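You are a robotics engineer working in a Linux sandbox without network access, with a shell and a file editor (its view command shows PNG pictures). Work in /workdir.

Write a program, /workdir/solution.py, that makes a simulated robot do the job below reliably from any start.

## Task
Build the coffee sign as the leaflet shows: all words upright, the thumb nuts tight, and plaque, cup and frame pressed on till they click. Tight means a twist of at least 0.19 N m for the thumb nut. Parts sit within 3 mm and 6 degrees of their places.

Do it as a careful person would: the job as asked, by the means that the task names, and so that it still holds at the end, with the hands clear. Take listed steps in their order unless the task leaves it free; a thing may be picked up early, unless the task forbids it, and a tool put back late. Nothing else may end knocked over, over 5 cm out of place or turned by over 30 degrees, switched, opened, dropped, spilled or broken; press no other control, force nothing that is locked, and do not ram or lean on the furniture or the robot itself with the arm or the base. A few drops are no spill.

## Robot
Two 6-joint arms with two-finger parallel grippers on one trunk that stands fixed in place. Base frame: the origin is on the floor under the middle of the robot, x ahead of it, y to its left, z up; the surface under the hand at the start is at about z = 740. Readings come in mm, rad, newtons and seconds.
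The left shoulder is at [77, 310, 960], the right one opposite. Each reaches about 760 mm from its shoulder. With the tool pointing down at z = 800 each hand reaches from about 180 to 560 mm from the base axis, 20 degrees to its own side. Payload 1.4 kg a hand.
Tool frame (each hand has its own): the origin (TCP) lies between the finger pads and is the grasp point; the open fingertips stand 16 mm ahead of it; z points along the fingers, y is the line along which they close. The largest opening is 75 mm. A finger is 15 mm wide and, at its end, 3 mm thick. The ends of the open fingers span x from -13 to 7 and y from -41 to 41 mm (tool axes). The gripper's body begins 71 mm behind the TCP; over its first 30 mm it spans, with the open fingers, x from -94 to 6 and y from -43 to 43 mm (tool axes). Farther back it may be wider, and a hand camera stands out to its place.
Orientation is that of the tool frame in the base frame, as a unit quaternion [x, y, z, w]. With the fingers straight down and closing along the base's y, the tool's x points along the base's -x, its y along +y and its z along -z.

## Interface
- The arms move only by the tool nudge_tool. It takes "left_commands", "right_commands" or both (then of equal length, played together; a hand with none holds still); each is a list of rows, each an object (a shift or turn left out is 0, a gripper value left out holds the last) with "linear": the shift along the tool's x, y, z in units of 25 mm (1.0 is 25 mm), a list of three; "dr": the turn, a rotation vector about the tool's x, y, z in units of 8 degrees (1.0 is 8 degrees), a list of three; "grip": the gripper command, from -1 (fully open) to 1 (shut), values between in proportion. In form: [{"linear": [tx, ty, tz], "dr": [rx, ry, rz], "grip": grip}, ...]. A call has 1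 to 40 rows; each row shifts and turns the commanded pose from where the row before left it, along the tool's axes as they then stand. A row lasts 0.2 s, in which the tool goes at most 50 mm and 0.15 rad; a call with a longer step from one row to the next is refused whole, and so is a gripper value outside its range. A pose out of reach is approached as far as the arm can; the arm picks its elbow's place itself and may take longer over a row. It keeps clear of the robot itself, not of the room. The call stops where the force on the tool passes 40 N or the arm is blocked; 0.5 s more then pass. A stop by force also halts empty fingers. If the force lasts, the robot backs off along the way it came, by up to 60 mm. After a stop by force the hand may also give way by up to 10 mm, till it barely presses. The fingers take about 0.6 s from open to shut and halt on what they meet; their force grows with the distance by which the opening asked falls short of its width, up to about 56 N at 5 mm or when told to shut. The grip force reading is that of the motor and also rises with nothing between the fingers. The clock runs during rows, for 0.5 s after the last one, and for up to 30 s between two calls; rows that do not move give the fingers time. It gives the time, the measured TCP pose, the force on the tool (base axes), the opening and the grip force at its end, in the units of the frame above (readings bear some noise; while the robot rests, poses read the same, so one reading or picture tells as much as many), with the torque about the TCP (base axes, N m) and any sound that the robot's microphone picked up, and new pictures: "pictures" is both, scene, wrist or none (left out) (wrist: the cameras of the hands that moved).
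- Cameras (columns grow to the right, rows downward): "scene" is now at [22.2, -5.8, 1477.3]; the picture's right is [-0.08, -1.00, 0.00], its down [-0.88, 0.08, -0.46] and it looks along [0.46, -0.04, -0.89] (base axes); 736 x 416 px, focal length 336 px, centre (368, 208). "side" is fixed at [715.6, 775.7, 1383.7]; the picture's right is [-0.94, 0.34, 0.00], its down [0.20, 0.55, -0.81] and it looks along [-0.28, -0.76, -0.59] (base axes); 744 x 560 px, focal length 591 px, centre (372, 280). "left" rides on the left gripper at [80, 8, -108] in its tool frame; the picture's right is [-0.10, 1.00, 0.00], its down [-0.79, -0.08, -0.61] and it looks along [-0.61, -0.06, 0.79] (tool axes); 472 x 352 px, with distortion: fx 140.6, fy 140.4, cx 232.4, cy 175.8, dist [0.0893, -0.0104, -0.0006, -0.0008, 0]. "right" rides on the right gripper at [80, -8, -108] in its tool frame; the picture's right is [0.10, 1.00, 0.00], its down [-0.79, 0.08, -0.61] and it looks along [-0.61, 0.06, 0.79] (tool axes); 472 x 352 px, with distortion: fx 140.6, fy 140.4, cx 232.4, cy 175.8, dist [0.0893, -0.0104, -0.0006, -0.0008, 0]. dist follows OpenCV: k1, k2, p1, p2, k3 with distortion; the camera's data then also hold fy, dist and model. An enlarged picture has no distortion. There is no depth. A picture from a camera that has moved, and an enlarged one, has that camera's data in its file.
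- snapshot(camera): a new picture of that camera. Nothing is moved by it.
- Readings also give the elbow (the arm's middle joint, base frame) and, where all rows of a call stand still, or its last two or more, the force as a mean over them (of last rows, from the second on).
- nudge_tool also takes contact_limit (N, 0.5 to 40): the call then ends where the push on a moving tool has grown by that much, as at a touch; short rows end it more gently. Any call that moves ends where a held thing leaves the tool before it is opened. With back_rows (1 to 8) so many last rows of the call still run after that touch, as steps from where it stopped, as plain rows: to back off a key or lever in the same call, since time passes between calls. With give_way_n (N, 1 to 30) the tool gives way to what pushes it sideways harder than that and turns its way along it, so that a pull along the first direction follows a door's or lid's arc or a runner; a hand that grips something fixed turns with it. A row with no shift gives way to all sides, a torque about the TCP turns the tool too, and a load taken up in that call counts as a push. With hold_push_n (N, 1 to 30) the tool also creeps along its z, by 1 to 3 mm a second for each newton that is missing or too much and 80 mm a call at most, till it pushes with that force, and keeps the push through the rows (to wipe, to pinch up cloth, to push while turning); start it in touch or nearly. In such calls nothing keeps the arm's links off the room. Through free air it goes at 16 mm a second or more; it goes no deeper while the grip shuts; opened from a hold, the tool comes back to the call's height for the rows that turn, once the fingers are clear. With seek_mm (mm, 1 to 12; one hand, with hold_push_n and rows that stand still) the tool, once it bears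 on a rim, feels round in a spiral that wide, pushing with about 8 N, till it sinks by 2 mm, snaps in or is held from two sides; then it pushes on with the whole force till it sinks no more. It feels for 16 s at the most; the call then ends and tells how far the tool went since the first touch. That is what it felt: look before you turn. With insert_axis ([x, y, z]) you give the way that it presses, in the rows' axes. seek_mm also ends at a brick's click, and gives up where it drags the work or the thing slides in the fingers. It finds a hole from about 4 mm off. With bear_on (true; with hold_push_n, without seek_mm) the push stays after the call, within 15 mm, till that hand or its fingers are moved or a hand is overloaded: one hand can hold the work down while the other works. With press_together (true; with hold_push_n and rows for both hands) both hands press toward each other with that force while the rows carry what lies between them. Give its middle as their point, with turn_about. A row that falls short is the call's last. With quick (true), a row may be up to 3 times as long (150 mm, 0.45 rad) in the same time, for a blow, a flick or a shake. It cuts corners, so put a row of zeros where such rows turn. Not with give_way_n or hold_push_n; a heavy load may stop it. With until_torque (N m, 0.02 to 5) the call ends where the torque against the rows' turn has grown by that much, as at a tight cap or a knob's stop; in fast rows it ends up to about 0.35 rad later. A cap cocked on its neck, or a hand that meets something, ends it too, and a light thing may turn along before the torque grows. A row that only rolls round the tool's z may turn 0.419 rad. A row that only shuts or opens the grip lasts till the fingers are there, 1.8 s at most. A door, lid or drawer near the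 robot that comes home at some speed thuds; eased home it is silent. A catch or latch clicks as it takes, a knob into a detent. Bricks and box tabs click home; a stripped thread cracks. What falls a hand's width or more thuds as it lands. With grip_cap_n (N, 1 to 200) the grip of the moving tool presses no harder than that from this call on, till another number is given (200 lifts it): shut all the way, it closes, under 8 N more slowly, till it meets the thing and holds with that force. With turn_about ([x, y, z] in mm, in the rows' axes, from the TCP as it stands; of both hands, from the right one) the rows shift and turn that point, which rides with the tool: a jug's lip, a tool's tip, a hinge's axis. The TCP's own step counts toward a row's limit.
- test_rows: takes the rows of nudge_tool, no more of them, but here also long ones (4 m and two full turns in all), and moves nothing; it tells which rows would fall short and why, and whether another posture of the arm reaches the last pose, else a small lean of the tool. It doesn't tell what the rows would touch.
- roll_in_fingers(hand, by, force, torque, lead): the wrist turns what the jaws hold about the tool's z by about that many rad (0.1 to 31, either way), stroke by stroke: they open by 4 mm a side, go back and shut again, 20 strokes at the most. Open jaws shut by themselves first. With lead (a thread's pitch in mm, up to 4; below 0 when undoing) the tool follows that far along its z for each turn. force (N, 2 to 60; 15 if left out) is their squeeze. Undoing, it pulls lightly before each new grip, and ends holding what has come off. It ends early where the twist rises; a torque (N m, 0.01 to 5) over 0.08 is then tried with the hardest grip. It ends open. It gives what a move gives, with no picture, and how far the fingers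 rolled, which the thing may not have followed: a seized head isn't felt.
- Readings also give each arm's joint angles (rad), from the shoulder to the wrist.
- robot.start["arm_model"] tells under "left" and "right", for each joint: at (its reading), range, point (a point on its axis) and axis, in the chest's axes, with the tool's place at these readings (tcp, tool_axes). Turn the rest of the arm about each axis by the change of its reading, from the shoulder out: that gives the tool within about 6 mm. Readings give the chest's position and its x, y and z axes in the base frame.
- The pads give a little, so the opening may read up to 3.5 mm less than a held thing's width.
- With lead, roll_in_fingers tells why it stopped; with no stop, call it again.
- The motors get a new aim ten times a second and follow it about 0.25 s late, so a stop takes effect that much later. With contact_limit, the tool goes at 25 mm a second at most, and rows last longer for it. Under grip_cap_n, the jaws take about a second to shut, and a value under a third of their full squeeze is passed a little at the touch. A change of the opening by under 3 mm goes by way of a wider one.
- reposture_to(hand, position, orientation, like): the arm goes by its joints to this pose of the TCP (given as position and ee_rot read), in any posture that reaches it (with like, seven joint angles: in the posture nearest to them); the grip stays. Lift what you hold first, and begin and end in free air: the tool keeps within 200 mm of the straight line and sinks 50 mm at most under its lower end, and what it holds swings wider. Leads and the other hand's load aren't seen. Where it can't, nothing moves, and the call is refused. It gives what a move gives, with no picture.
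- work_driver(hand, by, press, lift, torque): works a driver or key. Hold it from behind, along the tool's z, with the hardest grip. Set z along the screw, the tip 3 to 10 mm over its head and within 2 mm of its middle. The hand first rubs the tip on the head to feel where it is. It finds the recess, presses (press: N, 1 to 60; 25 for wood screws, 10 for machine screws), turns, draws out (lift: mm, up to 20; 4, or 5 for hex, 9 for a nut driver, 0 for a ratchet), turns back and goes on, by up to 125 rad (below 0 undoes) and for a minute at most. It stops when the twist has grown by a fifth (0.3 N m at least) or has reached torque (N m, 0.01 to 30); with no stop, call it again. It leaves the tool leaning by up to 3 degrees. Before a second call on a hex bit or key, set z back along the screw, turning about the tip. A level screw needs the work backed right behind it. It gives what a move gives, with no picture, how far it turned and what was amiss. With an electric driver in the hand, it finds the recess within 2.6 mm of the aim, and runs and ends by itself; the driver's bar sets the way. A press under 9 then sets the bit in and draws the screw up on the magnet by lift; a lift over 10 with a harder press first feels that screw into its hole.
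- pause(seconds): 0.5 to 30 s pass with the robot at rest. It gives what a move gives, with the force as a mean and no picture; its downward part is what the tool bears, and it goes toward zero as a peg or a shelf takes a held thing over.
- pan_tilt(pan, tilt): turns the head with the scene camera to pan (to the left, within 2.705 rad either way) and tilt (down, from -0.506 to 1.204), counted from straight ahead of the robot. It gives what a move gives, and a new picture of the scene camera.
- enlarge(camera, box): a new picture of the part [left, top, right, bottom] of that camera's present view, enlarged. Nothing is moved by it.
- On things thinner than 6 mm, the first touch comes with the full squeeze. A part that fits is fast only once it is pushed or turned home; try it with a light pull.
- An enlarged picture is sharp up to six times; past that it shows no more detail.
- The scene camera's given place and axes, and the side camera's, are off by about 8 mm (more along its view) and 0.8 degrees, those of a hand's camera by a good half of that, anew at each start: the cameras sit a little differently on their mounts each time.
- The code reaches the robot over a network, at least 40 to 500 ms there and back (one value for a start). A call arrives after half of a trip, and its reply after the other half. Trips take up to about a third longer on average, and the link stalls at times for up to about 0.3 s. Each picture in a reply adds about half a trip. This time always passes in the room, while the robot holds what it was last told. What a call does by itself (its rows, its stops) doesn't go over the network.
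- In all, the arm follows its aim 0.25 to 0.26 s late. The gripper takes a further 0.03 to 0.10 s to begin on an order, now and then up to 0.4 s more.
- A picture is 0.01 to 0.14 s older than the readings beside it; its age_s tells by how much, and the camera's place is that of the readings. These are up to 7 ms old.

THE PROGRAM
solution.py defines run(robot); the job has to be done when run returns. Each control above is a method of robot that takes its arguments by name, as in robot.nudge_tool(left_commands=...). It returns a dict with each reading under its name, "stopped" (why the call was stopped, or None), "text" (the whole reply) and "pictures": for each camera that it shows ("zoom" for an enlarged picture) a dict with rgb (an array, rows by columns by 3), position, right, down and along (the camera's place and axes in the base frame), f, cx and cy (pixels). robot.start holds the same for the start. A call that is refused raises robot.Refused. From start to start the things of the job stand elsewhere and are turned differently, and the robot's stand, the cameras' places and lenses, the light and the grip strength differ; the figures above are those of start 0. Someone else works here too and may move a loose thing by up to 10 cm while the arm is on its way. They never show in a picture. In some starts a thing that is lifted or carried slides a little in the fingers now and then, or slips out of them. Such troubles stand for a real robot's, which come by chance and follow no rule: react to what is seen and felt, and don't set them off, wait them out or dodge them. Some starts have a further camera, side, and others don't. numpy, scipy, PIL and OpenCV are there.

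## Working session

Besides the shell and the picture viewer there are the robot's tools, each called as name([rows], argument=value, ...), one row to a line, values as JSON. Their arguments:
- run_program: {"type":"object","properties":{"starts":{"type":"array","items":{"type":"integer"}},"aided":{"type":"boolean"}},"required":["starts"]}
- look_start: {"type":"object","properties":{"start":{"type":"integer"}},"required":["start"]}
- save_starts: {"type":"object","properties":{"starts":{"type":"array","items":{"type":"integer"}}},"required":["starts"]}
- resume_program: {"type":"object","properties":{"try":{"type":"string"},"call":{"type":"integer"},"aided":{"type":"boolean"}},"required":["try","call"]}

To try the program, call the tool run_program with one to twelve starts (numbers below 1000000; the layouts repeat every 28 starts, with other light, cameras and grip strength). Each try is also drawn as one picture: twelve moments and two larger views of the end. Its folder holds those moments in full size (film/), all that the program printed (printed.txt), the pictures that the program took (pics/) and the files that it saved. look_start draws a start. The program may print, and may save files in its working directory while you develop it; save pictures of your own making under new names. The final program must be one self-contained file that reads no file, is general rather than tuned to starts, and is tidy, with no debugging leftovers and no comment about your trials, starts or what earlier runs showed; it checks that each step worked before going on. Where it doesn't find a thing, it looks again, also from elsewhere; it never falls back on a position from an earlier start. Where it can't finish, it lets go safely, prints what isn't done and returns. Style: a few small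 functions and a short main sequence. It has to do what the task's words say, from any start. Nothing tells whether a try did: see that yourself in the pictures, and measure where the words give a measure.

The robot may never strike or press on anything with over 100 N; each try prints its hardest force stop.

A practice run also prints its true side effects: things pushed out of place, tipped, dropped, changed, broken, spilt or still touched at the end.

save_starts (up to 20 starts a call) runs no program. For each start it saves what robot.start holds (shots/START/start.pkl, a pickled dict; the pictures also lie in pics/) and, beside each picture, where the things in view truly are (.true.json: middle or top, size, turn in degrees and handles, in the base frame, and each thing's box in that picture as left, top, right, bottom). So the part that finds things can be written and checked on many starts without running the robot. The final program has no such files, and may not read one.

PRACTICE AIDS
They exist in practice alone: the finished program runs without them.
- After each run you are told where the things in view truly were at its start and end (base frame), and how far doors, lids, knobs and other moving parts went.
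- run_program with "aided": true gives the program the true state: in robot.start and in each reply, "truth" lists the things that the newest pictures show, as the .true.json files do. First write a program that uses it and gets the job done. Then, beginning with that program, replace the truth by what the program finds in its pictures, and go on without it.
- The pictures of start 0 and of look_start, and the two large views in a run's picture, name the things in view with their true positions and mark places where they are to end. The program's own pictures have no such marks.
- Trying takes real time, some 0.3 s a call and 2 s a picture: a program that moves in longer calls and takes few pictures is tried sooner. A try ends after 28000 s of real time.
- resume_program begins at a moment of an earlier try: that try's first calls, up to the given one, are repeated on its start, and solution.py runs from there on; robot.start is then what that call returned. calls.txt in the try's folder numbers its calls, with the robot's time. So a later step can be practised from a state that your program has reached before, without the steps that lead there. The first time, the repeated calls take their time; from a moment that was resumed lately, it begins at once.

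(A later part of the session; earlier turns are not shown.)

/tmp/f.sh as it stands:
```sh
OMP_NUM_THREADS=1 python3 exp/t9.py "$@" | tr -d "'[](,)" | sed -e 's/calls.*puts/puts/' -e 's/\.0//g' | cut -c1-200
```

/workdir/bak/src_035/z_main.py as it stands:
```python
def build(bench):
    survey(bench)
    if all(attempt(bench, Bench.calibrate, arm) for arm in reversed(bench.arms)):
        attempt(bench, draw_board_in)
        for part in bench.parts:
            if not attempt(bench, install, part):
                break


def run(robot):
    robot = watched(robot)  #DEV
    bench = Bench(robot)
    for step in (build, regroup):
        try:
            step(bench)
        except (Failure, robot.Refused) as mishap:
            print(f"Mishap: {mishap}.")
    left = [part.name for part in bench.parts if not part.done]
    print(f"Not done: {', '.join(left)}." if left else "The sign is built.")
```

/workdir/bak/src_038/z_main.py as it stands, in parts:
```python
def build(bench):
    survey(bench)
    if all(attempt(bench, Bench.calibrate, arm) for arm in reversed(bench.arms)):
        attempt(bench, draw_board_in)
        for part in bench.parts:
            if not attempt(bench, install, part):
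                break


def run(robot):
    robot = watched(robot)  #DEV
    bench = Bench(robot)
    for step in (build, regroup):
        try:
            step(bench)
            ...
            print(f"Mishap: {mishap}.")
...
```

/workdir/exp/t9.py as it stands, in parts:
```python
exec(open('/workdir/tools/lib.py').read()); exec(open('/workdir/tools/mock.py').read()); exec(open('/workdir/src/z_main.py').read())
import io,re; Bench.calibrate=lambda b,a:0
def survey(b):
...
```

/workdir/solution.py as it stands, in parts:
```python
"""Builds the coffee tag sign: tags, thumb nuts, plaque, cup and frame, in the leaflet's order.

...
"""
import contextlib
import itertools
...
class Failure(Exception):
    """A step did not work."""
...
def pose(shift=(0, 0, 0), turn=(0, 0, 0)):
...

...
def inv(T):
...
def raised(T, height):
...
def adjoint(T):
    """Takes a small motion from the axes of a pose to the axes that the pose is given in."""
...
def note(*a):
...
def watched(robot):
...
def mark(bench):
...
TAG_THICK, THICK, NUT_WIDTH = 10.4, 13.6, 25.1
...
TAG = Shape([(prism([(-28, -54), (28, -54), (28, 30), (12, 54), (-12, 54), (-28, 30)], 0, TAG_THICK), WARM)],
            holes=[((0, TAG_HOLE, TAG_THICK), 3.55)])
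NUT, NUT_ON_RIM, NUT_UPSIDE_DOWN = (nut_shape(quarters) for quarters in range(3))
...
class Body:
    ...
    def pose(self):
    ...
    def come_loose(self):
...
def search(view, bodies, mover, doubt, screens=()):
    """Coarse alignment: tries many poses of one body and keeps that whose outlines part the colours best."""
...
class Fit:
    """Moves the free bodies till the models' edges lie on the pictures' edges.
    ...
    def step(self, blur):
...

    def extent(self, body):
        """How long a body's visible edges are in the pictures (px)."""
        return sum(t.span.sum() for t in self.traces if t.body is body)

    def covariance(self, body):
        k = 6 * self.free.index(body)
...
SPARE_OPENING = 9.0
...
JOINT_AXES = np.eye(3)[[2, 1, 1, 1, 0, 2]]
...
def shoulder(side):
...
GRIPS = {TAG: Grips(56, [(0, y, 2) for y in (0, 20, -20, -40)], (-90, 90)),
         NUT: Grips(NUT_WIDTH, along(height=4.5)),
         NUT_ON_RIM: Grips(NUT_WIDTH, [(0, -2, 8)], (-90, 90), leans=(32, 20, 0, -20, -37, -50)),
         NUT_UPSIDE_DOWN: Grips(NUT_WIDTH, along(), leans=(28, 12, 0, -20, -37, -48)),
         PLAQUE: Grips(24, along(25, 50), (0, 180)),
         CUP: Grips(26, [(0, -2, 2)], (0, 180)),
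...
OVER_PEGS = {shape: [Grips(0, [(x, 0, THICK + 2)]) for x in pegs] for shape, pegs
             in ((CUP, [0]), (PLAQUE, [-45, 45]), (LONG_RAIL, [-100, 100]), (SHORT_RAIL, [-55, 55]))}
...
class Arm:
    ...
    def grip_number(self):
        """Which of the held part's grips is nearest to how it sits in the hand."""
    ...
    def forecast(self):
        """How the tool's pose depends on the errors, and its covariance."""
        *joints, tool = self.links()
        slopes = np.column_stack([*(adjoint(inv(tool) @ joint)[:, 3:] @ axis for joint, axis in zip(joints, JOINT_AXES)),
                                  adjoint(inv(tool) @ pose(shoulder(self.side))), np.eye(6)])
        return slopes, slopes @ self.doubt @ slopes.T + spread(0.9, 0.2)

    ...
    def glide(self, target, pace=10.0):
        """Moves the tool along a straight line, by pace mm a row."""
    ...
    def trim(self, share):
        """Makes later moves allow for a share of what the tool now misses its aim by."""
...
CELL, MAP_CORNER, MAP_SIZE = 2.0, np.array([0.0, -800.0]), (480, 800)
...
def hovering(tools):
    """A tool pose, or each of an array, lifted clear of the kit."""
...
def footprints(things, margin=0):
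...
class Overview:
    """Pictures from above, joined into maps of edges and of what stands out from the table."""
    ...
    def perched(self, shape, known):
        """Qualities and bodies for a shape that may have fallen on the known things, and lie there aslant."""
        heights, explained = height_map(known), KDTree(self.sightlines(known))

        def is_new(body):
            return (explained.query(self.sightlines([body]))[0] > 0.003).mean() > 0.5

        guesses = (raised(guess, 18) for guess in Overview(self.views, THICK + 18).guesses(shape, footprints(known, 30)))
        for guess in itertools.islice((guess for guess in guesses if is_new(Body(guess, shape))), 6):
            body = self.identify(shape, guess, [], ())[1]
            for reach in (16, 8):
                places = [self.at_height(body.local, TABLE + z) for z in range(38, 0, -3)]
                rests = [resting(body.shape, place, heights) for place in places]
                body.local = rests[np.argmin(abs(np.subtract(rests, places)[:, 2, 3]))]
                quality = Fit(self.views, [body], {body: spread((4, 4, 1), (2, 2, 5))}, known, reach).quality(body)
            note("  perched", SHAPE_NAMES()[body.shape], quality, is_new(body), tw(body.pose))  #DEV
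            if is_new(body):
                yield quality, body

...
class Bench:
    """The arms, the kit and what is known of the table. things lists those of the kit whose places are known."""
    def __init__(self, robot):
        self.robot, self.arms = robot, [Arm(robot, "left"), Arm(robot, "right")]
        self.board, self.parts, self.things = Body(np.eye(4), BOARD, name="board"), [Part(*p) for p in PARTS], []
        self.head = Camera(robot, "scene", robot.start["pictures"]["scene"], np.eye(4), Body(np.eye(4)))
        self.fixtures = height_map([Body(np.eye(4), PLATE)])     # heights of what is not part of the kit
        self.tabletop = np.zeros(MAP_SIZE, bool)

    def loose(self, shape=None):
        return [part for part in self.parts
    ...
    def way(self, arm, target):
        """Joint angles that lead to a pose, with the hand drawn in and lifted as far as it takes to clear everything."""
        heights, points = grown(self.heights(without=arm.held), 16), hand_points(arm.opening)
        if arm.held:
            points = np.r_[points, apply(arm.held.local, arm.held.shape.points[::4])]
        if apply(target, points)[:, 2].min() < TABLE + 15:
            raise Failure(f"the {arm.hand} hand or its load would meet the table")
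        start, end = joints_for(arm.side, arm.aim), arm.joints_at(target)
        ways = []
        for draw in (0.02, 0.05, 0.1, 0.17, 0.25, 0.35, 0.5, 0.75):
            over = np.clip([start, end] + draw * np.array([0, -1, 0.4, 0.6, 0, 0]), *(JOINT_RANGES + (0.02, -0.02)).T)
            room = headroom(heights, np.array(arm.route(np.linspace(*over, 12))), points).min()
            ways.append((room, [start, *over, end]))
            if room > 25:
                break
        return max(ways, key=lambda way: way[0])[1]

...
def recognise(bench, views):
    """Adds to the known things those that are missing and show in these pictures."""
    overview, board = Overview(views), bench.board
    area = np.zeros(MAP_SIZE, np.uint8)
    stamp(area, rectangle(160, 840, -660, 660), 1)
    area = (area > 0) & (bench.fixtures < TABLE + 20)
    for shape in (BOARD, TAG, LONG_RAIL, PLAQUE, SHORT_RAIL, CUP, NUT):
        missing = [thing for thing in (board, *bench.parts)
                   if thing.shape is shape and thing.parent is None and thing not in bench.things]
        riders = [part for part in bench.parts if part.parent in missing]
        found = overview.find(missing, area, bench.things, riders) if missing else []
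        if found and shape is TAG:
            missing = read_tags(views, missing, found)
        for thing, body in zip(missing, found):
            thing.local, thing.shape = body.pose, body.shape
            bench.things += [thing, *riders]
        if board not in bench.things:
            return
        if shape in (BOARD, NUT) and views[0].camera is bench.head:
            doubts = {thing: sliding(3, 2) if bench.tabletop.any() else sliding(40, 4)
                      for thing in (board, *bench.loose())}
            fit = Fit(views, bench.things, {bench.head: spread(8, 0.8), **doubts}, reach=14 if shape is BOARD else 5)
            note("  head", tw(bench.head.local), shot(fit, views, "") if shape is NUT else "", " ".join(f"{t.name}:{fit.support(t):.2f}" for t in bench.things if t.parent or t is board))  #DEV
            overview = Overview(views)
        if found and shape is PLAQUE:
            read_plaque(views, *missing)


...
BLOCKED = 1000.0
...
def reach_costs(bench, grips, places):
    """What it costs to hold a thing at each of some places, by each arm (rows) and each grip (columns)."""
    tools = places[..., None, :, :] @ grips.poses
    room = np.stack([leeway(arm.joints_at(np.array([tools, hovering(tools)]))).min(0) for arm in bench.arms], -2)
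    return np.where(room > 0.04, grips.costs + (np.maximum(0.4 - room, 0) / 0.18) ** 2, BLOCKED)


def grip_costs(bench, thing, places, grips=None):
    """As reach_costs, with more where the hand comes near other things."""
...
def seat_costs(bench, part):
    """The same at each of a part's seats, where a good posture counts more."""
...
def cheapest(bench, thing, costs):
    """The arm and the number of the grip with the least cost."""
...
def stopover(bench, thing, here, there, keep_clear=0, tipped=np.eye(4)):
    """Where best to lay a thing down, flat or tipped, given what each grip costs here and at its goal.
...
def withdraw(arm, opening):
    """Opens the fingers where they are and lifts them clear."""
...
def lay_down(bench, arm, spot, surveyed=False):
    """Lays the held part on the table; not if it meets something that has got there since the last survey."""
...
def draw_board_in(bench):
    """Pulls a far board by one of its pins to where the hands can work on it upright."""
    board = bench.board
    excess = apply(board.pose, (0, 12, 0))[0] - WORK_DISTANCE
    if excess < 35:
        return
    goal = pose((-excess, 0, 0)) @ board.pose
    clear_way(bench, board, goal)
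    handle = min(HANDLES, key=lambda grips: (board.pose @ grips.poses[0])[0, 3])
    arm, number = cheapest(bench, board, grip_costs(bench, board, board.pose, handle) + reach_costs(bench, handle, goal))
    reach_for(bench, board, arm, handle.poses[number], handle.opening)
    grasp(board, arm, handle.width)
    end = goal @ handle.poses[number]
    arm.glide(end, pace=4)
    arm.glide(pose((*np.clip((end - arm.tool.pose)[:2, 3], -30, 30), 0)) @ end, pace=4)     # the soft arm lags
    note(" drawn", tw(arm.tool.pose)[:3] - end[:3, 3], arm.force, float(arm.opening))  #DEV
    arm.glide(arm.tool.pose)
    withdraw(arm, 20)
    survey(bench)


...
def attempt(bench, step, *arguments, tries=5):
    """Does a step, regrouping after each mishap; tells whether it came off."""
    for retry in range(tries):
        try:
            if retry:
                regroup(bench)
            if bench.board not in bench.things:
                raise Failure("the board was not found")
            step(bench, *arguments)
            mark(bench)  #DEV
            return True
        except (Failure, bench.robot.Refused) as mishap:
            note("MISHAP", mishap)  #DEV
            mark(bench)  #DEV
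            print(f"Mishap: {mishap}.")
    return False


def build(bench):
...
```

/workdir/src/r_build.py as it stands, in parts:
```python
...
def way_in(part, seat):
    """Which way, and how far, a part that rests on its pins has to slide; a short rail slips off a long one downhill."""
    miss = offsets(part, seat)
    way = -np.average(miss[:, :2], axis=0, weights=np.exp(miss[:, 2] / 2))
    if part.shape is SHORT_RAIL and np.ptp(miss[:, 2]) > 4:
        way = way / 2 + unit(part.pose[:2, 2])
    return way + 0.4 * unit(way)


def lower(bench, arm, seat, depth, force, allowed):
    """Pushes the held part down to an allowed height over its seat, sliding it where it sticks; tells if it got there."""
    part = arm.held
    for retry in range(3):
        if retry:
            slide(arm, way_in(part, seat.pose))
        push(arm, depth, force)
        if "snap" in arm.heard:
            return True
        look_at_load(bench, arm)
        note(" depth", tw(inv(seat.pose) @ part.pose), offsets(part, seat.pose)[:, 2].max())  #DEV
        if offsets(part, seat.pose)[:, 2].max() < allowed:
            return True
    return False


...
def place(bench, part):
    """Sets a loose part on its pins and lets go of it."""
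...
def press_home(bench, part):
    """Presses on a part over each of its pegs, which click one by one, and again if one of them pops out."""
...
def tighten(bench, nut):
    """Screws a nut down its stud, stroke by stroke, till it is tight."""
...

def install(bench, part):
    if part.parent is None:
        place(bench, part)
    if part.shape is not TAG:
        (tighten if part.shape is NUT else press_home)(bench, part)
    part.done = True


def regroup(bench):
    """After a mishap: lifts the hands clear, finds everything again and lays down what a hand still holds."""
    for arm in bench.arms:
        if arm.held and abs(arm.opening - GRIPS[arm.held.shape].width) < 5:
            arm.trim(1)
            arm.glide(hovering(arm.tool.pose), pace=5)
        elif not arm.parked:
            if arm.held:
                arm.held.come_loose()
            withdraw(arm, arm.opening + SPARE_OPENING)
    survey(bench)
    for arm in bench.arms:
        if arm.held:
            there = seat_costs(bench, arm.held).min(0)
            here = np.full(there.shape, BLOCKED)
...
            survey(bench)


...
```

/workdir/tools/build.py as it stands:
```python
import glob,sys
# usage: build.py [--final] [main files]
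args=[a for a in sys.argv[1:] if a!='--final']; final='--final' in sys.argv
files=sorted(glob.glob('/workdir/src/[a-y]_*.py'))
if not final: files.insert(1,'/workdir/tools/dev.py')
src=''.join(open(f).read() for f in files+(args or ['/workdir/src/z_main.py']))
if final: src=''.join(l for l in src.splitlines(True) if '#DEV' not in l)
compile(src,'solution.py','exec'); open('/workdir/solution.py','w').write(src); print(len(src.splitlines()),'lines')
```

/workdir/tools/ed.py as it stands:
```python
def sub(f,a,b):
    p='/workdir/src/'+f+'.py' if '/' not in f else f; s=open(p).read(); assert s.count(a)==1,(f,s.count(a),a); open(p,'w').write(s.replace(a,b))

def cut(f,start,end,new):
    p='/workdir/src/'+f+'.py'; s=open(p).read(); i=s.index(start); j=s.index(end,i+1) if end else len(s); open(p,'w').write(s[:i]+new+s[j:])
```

```bash
cd /workdir && for d in runs/0*_start*; do if grep -q "slipped" $d/printed.txt 2>/dev/null; then echo "$(basename $d): $(grep -h "slipped" $d/printed.txt | sed -e 's/Mishap: the //' -e 's/ slipped out of the fingers.//' | tr '\n' ',') $(tail -1 $d/printed.txt | cut -c1-40)"; fi; done; tools/lg 035_start146 perched | grep -B6 "MISHAP" | cut -c1-250;  tools/lg 035_start143 perched | grep -B6 "MISHAP" | cut -c1-250
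```

```text
022_start48: EE nut, The sign is built.
026_start56: CO nut, Not done: CO nut, FF nut, EE nut, cup, p
027_start73: FF tag,FF tag, The sign is built.
027_start75: plaque,plaque,EE nut, The sign is built.
028_start102: FF nut, Not done: FF nut, EE nut, cup, plaque, u
030_start7: fail the FF nut slipped out of the fingers, back [] truth []
031_start123: EE tag,CO nut, The sign is built.
033_start0: FF tag, Not done: FF tag, EE tag, CO nut, FF nut
033_start10: EE nut,CO tag,FF nut, Not done: cup, plaque, upper rail, lower
033_start2: FF nut,FF nut, Not done: cup, plaque, upper rail, left 
033_start7: FF nut,EE nut, Not done: EE nut, cup, left rail.
035_start143: CO tag,CO nut, The sign is built.
035_start146: FF nut,EE nut, The sign is built.
 off [0.18 -2.25 37.22]
 look left #68 [-0.01 -0.16 -0.33 -0.04 -0.01 0.05] FF nut:0.81
 off [0.44 0.4 0.32]
 down [0.22 -0.66 -0.45] [0.5 -0.4 1.6]
 gripped 23.8 [4.5 -1.2 1.7]
STOP stopped in row 14 (left hand): the held thing left the tool; the commanded pose is now the measured one
MISHAP the FF nut slipped out of the fingers
--
 off [3.59 -0.86 35.38]
 look left #100 [-0.54 0.04 -0.41 0.01 0. -0.1 ] EE nut:0.88
 off [0.62 0.9 0.02]
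 down [-0. 0.66 -0.28] [-2.9 -0.6 1. ]
 gripped 24.2 [5.4 1.8 1.1]
STOP stopped in row 6 (left hand): the held thing left the tool; the commanded pose is now the measured one
MISHAP the EE nut slipped out of the fingers
 off [0.5 1.32 1.53]
 down [-0.08 -0.54 0.75] [-0.3 0.4 1. ]
 gripped 54.7 [-1.1 -0.2 2.3]
 look left #31 [0.44 -1.55 0.03 0.11 -0.03 0.2 ] board:0.86 CO tag:0.96 upper rail:0.50 lower rail:0.54
 in hand [-0.37 -0.14 -1.26 -0.56 0.11 0.02]
STOP stopped in row 11 (left hand): the held thing left the tool; the commanded pose is now the measured one
MISHAP the CO tag slipped out of the fingers
--
 off [1.32 -1.29 34.34]
 look left #60 [-0.14 0.2 -0.02 -0.1 0.02 -0.04] plaque:0.59 CO nut:0.76
 off [0.13 -0.04 0.3 ]
 down [-0.63 0.3 0.19] [1.2 -0.2 1. ]
 gripped 23.4 [-2.6 0.7 2.2]
STOP stopped in row 9 (left hand): the held thing left the tool; the commanded pose is now the measured one
MISHAP the CO nut slipped out of the fingers
```

```bash
cd /workdir && python3 - <<'E'
exec(open('tools/ed.py').read())
sub('m_plan','''    """What it costs to hold a thing at each of some places, by each arm (rows) and each grip (columns)."""
''','''    """What it costs to hold a thing at each of some places, by each arm (rows) and each grip (columns).

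    The costs are shaken up when a step keeps failing, so that it is tried in other ways.
    """
''')
sub('m_plan','''    return np.where(room > 0.04, grips.costs + (np.maximum(0.4 - room, 0) / 0.18) ** 2, BLOCKED)
''','''    shake = np.random.default_rng(bench.retries).uniform(0, 1.5 * max(bench.retries - 1, 0), room.shape[-2:])
    return np.where(room > 0.04, grips.costs + shake + (np.maximum(0.4 - room, 0) / 0.18) ** 2, BLOCKED)
''')
sub('k_bench','''        self.tabletop = np.zeros(MAP_SIZE, bool)
''','''        self.tabletop = np.zeros(MAP_SIZE, bool)
        self.retries = 0
''')
sub('r_build','''    for retry in range(tries):
        try:
            if retry:
''','''    for retry in range(tries):
        bench.retries = retry
        try:
            if retry:
''')
sub('d_fit','''    def extent(self, body):
        """How long a body's visible edges are in the pictures (px)."""
        return sum(t.span.sum() for t in self.traces if t.body is body)

''','''    def extent(self, body): return sum(t.span.sum() for t in self.traces if t.body is body)  #DEV
''')
sub('l_survey','''            fit = Fit(views, bench.things, {bench.head''','''            fit = (  #DEV
            Fit(views, bench.things, {bench.head''')
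sub('l_survey','''            note("  head"''','''            )  #DEV
            note("  head"''')
E
python3 tools/build.py --final; awk 'length>120{print FILENAME": "FNR": "length}' solution.py; python3 -m pyflakes solution.py; python3 -m pycodestyle --max-line-length=120 solution.py | head; python3 - <<'E'
import ast,re,collections
s=open('/workdir/solution.py').read(); t=ast.parse(s)
words=collections.Counter(re.findall(r'[A-Za-z_]\w*',re.sub(r'""".*?"""','',re.sub(r'#.*','',s),flags=re.S)))
print([w for w,c in words.items() if c==1 and re.search(r'(def|class) '+w+r'\b|\b'+w+r'\b[\w, ]* = ',s)])
for f in ast.walk(t):
    if isinstance(f,ast.FunctionDef):
        st={n.id for n in ast.walk(f) if isinstance(n,ast.Name) and isinstance(n.ctx,ast.Store)}|{a.arg for a in f.args.args}
        ld={n.id for n in ast.walk(f) if isinstance(n,ast.Name) and isinstance(n.ctx,ast.Load)}
        if st-ld-{'_','self'}: print(f.name,st-ld)
        if f.end_lineno-f.lineno>24: print('long',f.name,f.end_lineno-f.lineno)
attrs_st={n.attr for n in ast.walk(t) if isinstance(n,ast.Attribute) and isinstance(n.ctx,ast.Store)}
attrs_ld={n.attr for n in ast.walk(t) if isinstance(n,ast.Attribute) and isinstance(n.ctx,ast.Load)}
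print(attrs_st-attrs_ld); print(re.findall(r'\b(?:note|mark|shot|tw|open|pickle|watched|extra)\(',s))
E
```

```text
1599 lines
solution.py: 635: 121
solution.py: 857: 121
solution.py: 951: 121
solution.py: 1387: 121
solution.py: 1416: 121
solution.py: 1425: 122
['it', 'with']
set()
[]
python3.13: No module named pyflakes
python3.13: No module named pycodestyle
```

```bash
cd /workdir && python3 - <<'E'
exec(open('tools/ed.py').read())
cut('a_geom','"""Builds','import contextlib','''"""Builds the coffee tag sign in the leaflet's order: tags, thumb nuts, cup, plaque and frame.

Everything is located by fitting the edges of simple solid models to enlarged pictures; the same fits correct the
soft arms' readings. Each part is lined up over its pins by the hand's camera, and is checked by sight, by its click
or by the twist that it takes. The main sequence is at the end of the file.

Lengths are in mm, angles in rad, poses are 4 x 4 matrices.
"""
''')
cut('r_build','def regroup(',None,'')
open('src/z_main.py','w').write('''# ---------------------------------------------------------------- the main sequence

def regroup(bench):
    """Lifts the hands clear, finds everything again and lays down what a hand still holds."""
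    for arm in bench.arms:
        if arm.held and abs(arm.opening - GRIPS[arm.held.shape].width) < 5:
            arm.trim(1)
            arm.glide(hovering(arm.tool.pose), pace=5)
        elif not arm.parked:
            if arm.held:
                arm.held.come_loose()
            withdraw(arm, arm.opening + SPARE_OPENING)
    survey(bench)
    for arm in bench.arms:
        if arm.held:
            there = seat_costs(bench, arm.held).min(0)
            here = np.full(there.shape, BLOCKED)
            here[bench.arms.index(arm), arm.grip_number()] = 0
            lay_down(bench, arm, stopover(bench, arm.held, here, there)[2], surveyed=True)
            survey(bench)


@contextlib.contextmanager
def mishaps_reported(robot):
    try:
        yield
    except (Failure, robot.Refused) as mishap:
        note("MISHAP", mishap)  #DEV
        print(f"Mishap: {mishap}.")


def attempt(bench, step, *arguments, tries=6):
    """Does a step, regrouping after each mishap; tells whether it came off."""
    for retry in range(tries):
        bench.retries = retry
        with mishaps_reported(bench.robot):
            if retry:
                regroup(bench)
            if bench.board not in bench.things:
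                raise Failure("the board was not found")
            step(bench, *arguments)
            mark(bench)  #DEV
            return True
        mark(bench)  #DEV
    return False


def run(robot):
    robot = watched(robot)  #DEV
    bench = Bench(robot)
    with mishaps_reported(robot):
        survey(bench)
    if all(attempt(bench, Bench.calibrate, arm) for arm in reversed(bench.arms)):
        attempt(bench, draw_board_in)
        for part in bench.parts:
            if not attempt(bench, install, part):
                break
    with mishaps_reported(robot):
        regroup(bench)
    left = [part.name for part in bench.parts if not part.done]
    print(f"Not done: {', '.join(left)}." if left else "The sign is built.")
''')
sub('r_build','''def install(bench, part):
    if part.parent is None:
        place(bench, part)
    if part.shape is not TAG:
        (tighten if part.shape is NUT else press_home)(bench, part)
''','''def install(bench, part):
    if part.parent is None:
        place(bench, part)
    if part.shape is NUT:
        tighten(bench, part)
    elif part.shape in OVER_PEGS:
        press_home(bench, part)
''')
sub('g_arm','''        slopes = np.column_stack([*(adjoint(inv(tool) @ joint)[:, 3:] @ axis for joint, axis in zip(joints, JOINT_AXES)),
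                                  adjoint(inv(tool) @ pose(shoulder(self.side))), np.eye(6)])
''','''        by_joint = [adjoint(inv(tool) @ joint)[:, 3:] @ axis for joint, axis in zip(joints, JOINT_AXES)]
        slopes = np.column_stack([*by_joint, adjoint(inv(tool) @ pose(shoulder(self.side))), np.eye(6)])
''')
sub('i_find','''        guesses = (raised(guess, 18) for guess in Overview(self.views, THICK + 18).guesses(shape, footprints(known, 30)))
''','''        higher = Overview(self.views, THICK + 18)
        guesses = (raised(guess, 18) for guess in higher.guesses(shape, footprints(known, 30)))
''')
sub('k_bench','''"""Joint angles that lead to a pose, with the hand drawn in and lifted as far as it takes to clear everything."""''','''"""Joint angles that lead to a pose, the hand drawn in and lifted as far as it takes to clear everything."""''')
sub('p_act','''    arm, number = cheapest(bench, board, grip_costs(bench, board, board.pose, handle) + reach_costs(bench, handle, goal))
''','''    costs = grip_costs(bench, board, board.pose, handle) + reach_costs(bench, handle, goal)
    arm, number = cheapest(bench, board, costs)
''')
sub('r_build','''"""Which way, and how far, a part that rests on its pins has to slide; a short rail slips off a long one downhill."""''','''"""Which way and how far a part that rests on its pins has to slide; a short rail slips off a long one downhill."""''')
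sub('r_build','''"""Pushes the held part down to an allowed height over its seat, sliding it where it sticks; tells if it got there."""''','''"""Pushes the held part to an allowed height over its seat, sliding it where it sticks; tells if it got there."""''')
E
tail -c 300 src/r_build.py | cat -A | tail -5; cat exp/t9.py | head -30; python3 tools/build.py --final;  awk 'length>120{print FILENAME": "FNR": "length}' solution.py; python3 - <<'E'
import re
s=open('/workdir/solution.py').read()
for m in re.finditer(r'\n{4,}|[^\n]\n\n?(# ----|def |class |@)',s): print(s.count('\n',0,m.start())+1,repr(s[m.start()-20:m.end()+20]))
E
```

```text
    elif part.shape in OVER_PEGS:$
        press_home(bench, part)$
    part.done = True$
$
$
exec(open('/workdir/tools/lib.py').read()); exec(open('/workdir/tools/mock.py').read()); exec(open('/workdir/src/z_main.py').read())
import io,re; Bench.calibrate=lambda b,a:0
def survey(b):
    for a in b.arms: b.park(a)
for s in map(int,sys.argv[1:]):
    _LOG[0]=io.StringIO(); t0=time.time(); b=mock_bench(s); build(b); L=_LOG[0].getvalue(); open(f'/tmp/mock{s}.txt','w').write(L)
    print(s,'done',sum(p.done for p in b.parts),'calls',b.robot.n,'looks',b.looks,'worst',round(b.robot.worst,2),'puts',re.findall(r'^put (\w+ ?\w*)',L,re.M),'drag',re.findall('^rake.*',L,re.M),'lean',min(map(float,re.findall(r'^reach.* (\S+)$',L,re.M))),re.findall(r'^tighten \w+ nut (\w)\w+ (\d+).0 (\S+)',L,re.M),round(time.time()-t0),flush=True)
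1609 lines
26 '--------------- poses\n\ndef pose(shift=(0, 0, 0)'
223 'ng models to pictures\n\nclass Body:\n    """Somethi'
1051 '----------- surveying\n\ndef viewpoints(bench):\n '
1553 '--- the main sequence\n\ndef regroup(bench):\n    '
1575 'extlib.contextmanager\ndef mishaps_reported(rob'
```

```bash
cd /workdir && python3 - <<'E'
exec(open('tools/ed.py').read())
sub('/workdir/exp/t9.py','for s in map','''def build(b):
    survey(b); attempt(b,draw_board_in)
    for p in b.parts:
        if not attempt(b,install,p): break
for s in map''')
E
timeout 300 sh /tmp/f.sh 24; python3 tools/build.py --final; cp solution.py bak/final_039.py; cp -r src bak/src_039
```

```text
24 done 12 puts cup  plaque  CO tag EE tag left rail drag  lean -44 l 180 -10 r 120 -20 r 180 -20 21
1609 lines
```

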